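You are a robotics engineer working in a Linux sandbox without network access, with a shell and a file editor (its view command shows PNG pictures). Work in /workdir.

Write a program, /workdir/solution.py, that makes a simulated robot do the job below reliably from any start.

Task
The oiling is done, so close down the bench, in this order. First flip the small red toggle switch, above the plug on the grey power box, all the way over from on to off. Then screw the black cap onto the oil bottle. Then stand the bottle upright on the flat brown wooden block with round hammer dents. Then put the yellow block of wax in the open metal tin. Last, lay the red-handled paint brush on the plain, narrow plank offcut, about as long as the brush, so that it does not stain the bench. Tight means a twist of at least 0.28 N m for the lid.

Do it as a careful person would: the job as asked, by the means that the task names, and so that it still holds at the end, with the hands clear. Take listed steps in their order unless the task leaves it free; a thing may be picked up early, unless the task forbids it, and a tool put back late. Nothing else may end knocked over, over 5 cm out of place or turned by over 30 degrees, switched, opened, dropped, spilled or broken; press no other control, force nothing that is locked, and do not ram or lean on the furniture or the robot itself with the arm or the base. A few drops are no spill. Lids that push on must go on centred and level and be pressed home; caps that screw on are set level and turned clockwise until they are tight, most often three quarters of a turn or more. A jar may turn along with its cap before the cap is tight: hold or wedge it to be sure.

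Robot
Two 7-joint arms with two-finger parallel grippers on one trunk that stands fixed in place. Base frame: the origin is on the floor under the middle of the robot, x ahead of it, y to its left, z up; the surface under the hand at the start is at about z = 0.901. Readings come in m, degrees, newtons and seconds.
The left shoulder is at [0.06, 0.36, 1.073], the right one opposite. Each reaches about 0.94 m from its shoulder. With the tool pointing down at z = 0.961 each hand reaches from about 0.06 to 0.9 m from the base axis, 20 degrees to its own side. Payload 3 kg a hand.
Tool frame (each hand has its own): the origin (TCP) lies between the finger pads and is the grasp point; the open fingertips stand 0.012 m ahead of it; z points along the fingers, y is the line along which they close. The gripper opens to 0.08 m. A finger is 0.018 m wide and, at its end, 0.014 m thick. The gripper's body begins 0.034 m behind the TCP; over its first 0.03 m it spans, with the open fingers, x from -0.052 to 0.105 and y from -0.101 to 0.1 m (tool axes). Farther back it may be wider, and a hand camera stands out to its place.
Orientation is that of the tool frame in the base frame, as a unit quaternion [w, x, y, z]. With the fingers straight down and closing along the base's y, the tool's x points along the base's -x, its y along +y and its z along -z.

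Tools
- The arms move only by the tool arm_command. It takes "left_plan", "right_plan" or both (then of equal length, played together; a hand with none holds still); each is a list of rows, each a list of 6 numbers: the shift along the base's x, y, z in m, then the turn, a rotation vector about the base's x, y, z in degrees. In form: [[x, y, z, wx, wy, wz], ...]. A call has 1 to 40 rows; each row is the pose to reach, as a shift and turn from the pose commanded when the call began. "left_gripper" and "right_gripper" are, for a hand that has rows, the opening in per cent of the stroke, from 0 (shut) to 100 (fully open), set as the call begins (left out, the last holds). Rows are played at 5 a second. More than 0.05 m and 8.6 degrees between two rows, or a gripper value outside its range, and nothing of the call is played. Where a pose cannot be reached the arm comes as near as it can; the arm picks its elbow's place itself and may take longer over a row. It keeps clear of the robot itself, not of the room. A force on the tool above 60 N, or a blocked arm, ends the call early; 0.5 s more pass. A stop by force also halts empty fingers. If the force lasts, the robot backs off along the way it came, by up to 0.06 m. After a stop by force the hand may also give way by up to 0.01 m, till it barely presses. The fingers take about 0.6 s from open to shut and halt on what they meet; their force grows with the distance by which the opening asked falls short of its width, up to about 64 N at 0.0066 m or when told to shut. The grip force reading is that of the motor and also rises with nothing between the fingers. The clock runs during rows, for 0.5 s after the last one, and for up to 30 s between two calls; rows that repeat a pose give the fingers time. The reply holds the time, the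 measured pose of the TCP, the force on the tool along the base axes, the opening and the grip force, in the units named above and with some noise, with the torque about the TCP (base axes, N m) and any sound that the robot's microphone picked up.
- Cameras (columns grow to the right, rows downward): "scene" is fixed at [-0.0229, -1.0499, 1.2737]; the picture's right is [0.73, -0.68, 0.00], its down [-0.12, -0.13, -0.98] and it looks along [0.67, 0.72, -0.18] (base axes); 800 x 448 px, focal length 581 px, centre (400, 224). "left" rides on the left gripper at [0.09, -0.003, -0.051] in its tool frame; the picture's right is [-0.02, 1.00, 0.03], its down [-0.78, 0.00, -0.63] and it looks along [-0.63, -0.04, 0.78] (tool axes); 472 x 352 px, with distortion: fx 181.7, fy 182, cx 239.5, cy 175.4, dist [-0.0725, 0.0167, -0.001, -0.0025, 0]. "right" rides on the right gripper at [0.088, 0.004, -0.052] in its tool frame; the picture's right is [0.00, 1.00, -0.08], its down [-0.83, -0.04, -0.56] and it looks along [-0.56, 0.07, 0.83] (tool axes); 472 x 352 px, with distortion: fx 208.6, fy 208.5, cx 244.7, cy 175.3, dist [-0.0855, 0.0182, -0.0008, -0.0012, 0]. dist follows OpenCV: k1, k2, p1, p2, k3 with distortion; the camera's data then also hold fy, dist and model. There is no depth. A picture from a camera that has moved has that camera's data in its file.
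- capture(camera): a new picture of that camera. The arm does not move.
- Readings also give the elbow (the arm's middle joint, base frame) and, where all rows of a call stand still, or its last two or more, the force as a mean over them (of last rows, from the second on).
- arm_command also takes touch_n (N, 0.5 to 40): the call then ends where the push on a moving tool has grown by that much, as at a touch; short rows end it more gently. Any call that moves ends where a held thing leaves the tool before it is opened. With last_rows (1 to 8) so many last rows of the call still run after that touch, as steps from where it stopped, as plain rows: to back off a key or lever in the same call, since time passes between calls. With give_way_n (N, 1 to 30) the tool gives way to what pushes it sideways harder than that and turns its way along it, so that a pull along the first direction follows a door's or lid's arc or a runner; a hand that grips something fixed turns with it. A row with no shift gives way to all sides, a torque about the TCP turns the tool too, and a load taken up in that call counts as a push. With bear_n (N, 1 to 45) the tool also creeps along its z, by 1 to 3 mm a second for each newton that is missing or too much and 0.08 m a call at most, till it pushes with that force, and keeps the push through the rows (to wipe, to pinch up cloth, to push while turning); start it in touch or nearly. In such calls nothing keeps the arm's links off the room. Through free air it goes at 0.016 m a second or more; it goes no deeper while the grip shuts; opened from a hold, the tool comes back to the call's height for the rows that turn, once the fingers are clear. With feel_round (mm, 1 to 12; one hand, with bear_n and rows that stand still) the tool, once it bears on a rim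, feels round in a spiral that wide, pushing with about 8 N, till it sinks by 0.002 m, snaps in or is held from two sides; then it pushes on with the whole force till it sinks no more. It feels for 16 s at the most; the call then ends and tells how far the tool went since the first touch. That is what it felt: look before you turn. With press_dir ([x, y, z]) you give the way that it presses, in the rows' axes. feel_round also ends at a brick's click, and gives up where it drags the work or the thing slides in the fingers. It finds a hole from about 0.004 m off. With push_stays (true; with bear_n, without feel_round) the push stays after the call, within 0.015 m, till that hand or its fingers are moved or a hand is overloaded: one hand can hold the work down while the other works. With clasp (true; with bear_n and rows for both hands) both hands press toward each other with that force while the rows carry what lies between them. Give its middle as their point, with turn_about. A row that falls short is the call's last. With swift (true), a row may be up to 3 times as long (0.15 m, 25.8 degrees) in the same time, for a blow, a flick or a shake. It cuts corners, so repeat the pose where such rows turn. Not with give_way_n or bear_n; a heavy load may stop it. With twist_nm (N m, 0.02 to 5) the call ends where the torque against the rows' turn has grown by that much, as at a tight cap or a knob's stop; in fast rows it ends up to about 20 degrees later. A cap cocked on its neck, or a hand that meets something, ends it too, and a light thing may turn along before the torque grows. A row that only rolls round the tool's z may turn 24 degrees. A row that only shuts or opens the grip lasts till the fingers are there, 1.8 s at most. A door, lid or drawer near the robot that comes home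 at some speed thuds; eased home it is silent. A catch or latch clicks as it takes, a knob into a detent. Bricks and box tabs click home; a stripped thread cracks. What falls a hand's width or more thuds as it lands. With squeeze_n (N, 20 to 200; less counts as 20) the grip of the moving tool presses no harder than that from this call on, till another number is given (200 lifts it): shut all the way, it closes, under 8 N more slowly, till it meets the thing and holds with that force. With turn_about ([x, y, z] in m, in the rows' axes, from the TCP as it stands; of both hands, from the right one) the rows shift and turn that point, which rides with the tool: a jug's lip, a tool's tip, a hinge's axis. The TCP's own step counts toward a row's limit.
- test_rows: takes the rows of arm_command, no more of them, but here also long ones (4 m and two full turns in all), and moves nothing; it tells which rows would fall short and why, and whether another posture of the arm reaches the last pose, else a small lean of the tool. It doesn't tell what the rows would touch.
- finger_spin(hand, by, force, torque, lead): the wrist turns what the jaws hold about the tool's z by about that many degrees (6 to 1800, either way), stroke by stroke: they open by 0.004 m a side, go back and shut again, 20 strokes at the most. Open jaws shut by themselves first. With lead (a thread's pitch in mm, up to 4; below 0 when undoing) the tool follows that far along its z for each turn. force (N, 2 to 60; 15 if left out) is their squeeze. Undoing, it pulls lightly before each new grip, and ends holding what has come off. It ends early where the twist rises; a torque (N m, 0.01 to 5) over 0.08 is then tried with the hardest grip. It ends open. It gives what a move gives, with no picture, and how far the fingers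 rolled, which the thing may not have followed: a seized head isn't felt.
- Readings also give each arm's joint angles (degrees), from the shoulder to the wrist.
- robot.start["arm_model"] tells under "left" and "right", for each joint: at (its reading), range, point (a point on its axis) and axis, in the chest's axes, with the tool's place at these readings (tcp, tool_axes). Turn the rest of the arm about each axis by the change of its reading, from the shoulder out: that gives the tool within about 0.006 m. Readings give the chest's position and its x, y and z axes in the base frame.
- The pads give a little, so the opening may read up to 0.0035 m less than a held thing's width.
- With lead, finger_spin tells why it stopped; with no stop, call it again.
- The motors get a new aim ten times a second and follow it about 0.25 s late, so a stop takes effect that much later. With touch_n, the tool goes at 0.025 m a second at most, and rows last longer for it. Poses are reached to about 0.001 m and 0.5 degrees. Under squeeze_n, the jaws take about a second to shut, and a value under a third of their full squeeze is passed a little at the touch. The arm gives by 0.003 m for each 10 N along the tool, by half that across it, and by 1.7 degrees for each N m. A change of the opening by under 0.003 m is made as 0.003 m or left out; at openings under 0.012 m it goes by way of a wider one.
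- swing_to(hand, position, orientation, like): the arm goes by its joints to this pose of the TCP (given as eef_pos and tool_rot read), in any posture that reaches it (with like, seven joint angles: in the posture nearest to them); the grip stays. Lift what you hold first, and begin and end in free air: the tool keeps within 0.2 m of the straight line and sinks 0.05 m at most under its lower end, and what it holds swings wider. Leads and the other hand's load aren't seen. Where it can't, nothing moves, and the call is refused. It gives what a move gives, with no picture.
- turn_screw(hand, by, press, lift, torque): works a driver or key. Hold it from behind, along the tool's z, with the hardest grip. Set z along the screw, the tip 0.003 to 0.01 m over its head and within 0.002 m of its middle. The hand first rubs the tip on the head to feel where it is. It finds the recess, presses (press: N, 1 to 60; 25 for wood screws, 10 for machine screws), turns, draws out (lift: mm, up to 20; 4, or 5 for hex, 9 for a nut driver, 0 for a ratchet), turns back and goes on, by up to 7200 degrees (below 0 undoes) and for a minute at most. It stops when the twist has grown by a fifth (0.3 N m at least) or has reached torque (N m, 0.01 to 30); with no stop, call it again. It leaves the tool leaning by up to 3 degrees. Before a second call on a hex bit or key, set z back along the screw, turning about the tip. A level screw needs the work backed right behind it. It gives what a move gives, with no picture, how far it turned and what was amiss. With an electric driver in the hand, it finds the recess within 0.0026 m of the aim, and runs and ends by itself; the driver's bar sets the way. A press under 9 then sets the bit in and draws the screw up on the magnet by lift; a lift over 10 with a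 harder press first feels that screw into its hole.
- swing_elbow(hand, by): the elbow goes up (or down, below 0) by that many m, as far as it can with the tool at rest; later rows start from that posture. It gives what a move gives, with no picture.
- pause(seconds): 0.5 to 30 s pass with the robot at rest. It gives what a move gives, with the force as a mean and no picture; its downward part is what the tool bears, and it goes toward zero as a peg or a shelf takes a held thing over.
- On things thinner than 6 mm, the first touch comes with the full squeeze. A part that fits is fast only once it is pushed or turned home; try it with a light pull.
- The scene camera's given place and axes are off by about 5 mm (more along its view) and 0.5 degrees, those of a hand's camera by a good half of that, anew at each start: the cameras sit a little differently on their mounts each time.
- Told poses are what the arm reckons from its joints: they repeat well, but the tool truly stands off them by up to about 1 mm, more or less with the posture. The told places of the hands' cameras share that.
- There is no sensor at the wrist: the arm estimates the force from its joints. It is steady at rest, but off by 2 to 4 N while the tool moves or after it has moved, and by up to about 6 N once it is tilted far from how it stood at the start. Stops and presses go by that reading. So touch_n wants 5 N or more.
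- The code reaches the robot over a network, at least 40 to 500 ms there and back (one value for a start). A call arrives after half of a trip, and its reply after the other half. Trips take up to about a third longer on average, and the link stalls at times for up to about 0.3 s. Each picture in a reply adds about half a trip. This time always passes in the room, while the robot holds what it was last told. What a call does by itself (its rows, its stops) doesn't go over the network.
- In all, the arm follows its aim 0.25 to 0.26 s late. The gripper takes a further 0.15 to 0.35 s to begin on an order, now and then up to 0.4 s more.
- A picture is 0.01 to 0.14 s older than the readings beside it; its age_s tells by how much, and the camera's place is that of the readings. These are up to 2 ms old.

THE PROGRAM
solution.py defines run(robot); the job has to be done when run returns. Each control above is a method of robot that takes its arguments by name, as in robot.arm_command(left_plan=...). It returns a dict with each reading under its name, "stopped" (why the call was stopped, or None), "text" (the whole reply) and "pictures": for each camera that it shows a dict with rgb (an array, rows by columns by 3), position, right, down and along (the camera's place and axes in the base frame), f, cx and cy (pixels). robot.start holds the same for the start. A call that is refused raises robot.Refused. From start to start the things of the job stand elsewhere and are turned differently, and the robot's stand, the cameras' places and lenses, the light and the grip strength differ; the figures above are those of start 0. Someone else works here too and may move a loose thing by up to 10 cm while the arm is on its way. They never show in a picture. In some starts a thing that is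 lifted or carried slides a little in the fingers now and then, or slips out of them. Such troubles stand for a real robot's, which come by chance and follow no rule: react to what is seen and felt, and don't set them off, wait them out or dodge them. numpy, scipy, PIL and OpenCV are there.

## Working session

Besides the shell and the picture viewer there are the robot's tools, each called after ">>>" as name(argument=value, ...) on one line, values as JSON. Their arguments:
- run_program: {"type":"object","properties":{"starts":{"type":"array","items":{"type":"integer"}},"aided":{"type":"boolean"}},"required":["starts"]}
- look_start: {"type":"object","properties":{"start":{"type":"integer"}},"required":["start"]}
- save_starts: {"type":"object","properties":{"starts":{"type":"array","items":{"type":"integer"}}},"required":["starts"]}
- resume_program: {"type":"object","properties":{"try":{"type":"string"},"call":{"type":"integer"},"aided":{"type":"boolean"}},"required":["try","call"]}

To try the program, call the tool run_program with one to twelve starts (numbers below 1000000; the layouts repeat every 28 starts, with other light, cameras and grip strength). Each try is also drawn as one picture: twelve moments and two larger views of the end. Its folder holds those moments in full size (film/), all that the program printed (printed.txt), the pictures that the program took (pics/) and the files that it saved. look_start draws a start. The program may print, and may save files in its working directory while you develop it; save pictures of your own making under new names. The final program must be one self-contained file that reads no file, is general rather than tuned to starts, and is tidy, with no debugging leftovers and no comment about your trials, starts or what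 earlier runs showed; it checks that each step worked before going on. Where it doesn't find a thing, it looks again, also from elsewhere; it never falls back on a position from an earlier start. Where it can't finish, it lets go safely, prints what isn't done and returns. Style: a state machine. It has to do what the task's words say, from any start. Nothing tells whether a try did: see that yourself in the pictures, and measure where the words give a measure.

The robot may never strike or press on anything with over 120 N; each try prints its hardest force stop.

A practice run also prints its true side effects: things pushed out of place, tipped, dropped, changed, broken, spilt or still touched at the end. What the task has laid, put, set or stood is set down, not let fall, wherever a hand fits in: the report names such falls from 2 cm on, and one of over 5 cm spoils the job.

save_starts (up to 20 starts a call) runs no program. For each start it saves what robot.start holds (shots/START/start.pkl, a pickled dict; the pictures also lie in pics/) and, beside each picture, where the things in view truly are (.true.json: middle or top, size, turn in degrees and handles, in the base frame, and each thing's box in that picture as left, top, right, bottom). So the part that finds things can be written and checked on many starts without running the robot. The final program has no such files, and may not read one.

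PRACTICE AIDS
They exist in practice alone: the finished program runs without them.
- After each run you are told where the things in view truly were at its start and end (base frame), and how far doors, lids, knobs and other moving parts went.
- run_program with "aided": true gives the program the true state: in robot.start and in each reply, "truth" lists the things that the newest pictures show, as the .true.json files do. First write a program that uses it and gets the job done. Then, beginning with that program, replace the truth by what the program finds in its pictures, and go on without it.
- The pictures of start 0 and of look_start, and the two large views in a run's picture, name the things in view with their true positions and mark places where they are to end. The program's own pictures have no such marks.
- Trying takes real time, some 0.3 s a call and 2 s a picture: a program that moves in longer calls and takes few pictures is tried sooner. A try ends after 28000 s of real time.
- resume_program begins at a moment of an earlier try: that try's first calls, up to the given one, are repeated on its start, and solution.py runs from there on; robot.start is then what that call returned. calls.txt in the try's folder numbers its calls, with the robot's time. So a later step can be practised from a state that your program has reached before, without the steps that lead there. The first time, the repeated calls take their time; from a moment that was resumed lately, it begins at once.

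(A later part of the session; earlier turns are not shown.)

View /workdir/tmp/a.png

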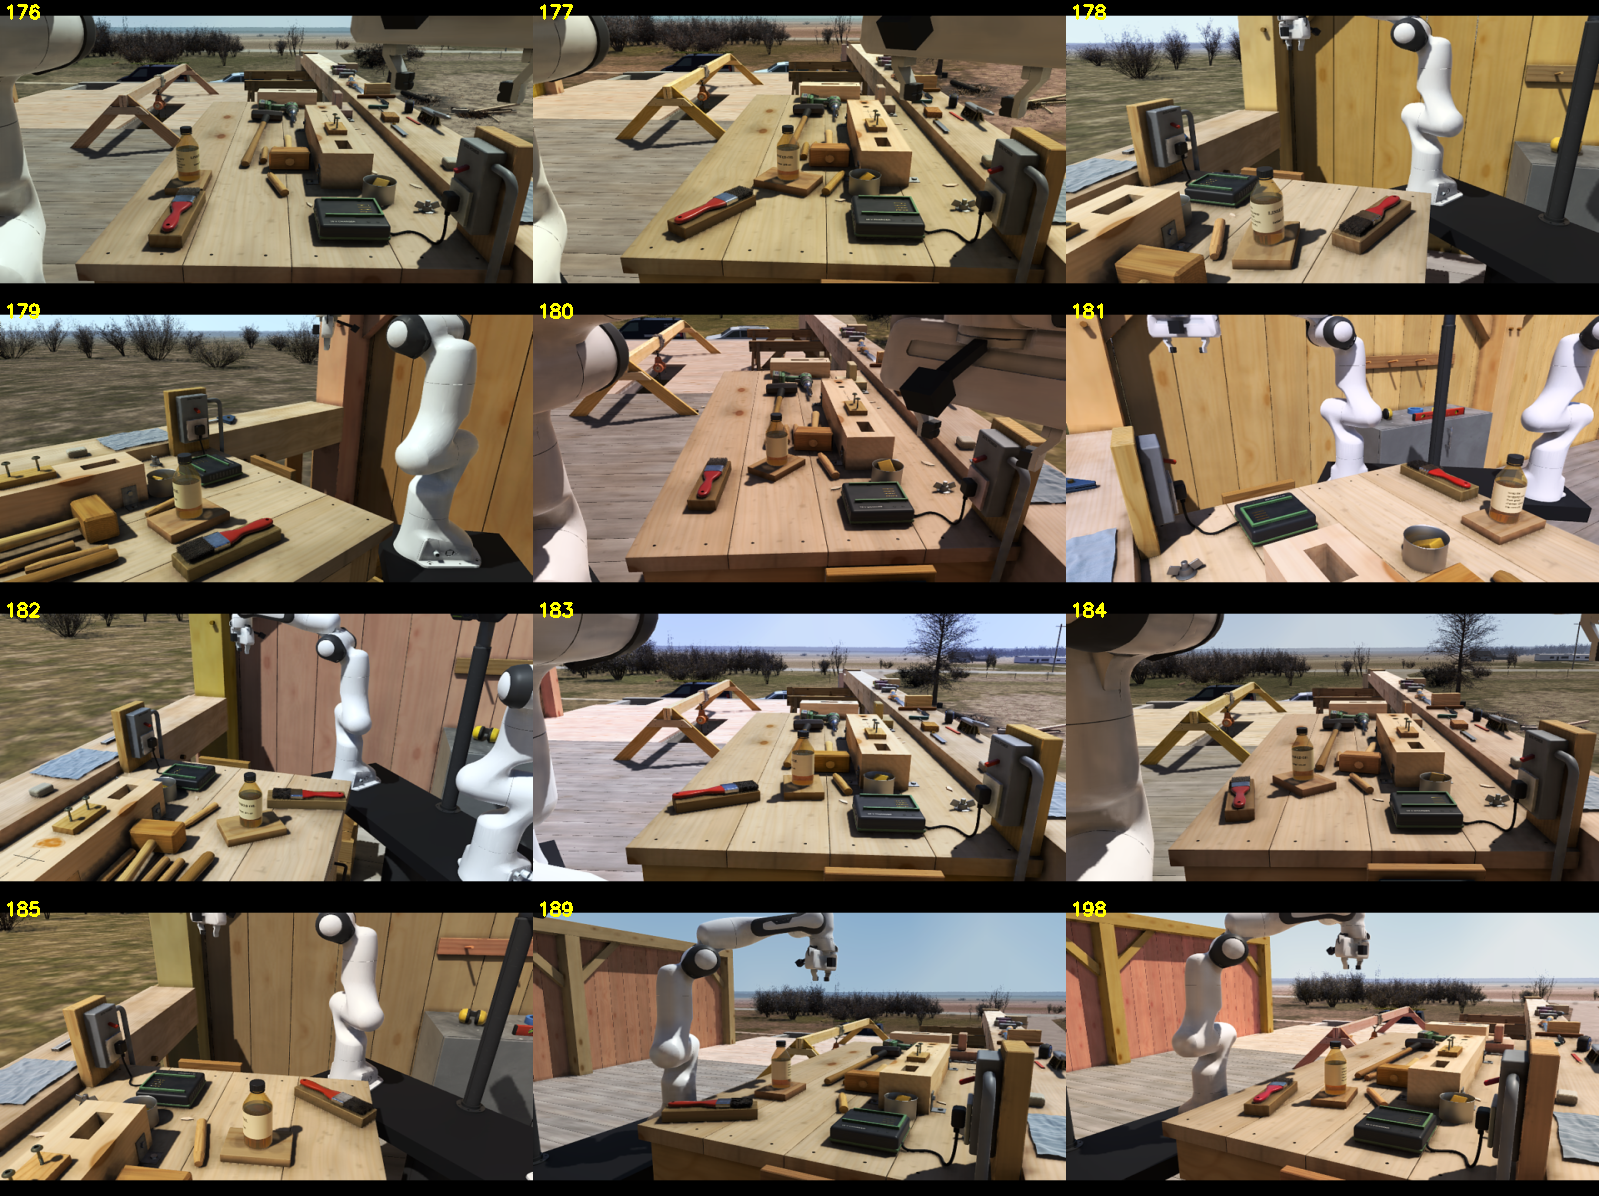

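View /workdir/tmp/b.png

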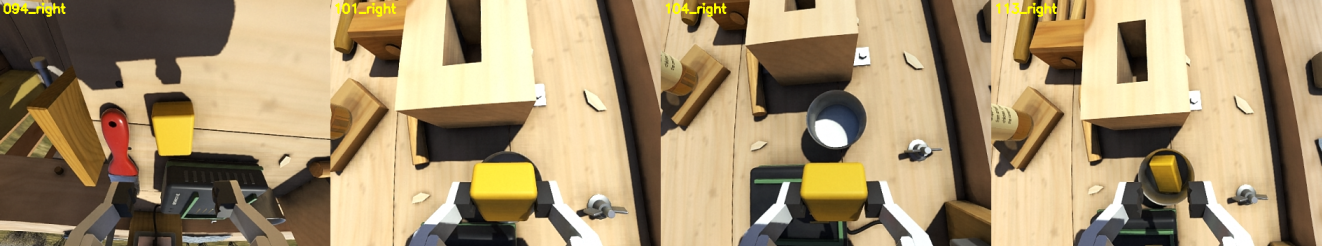

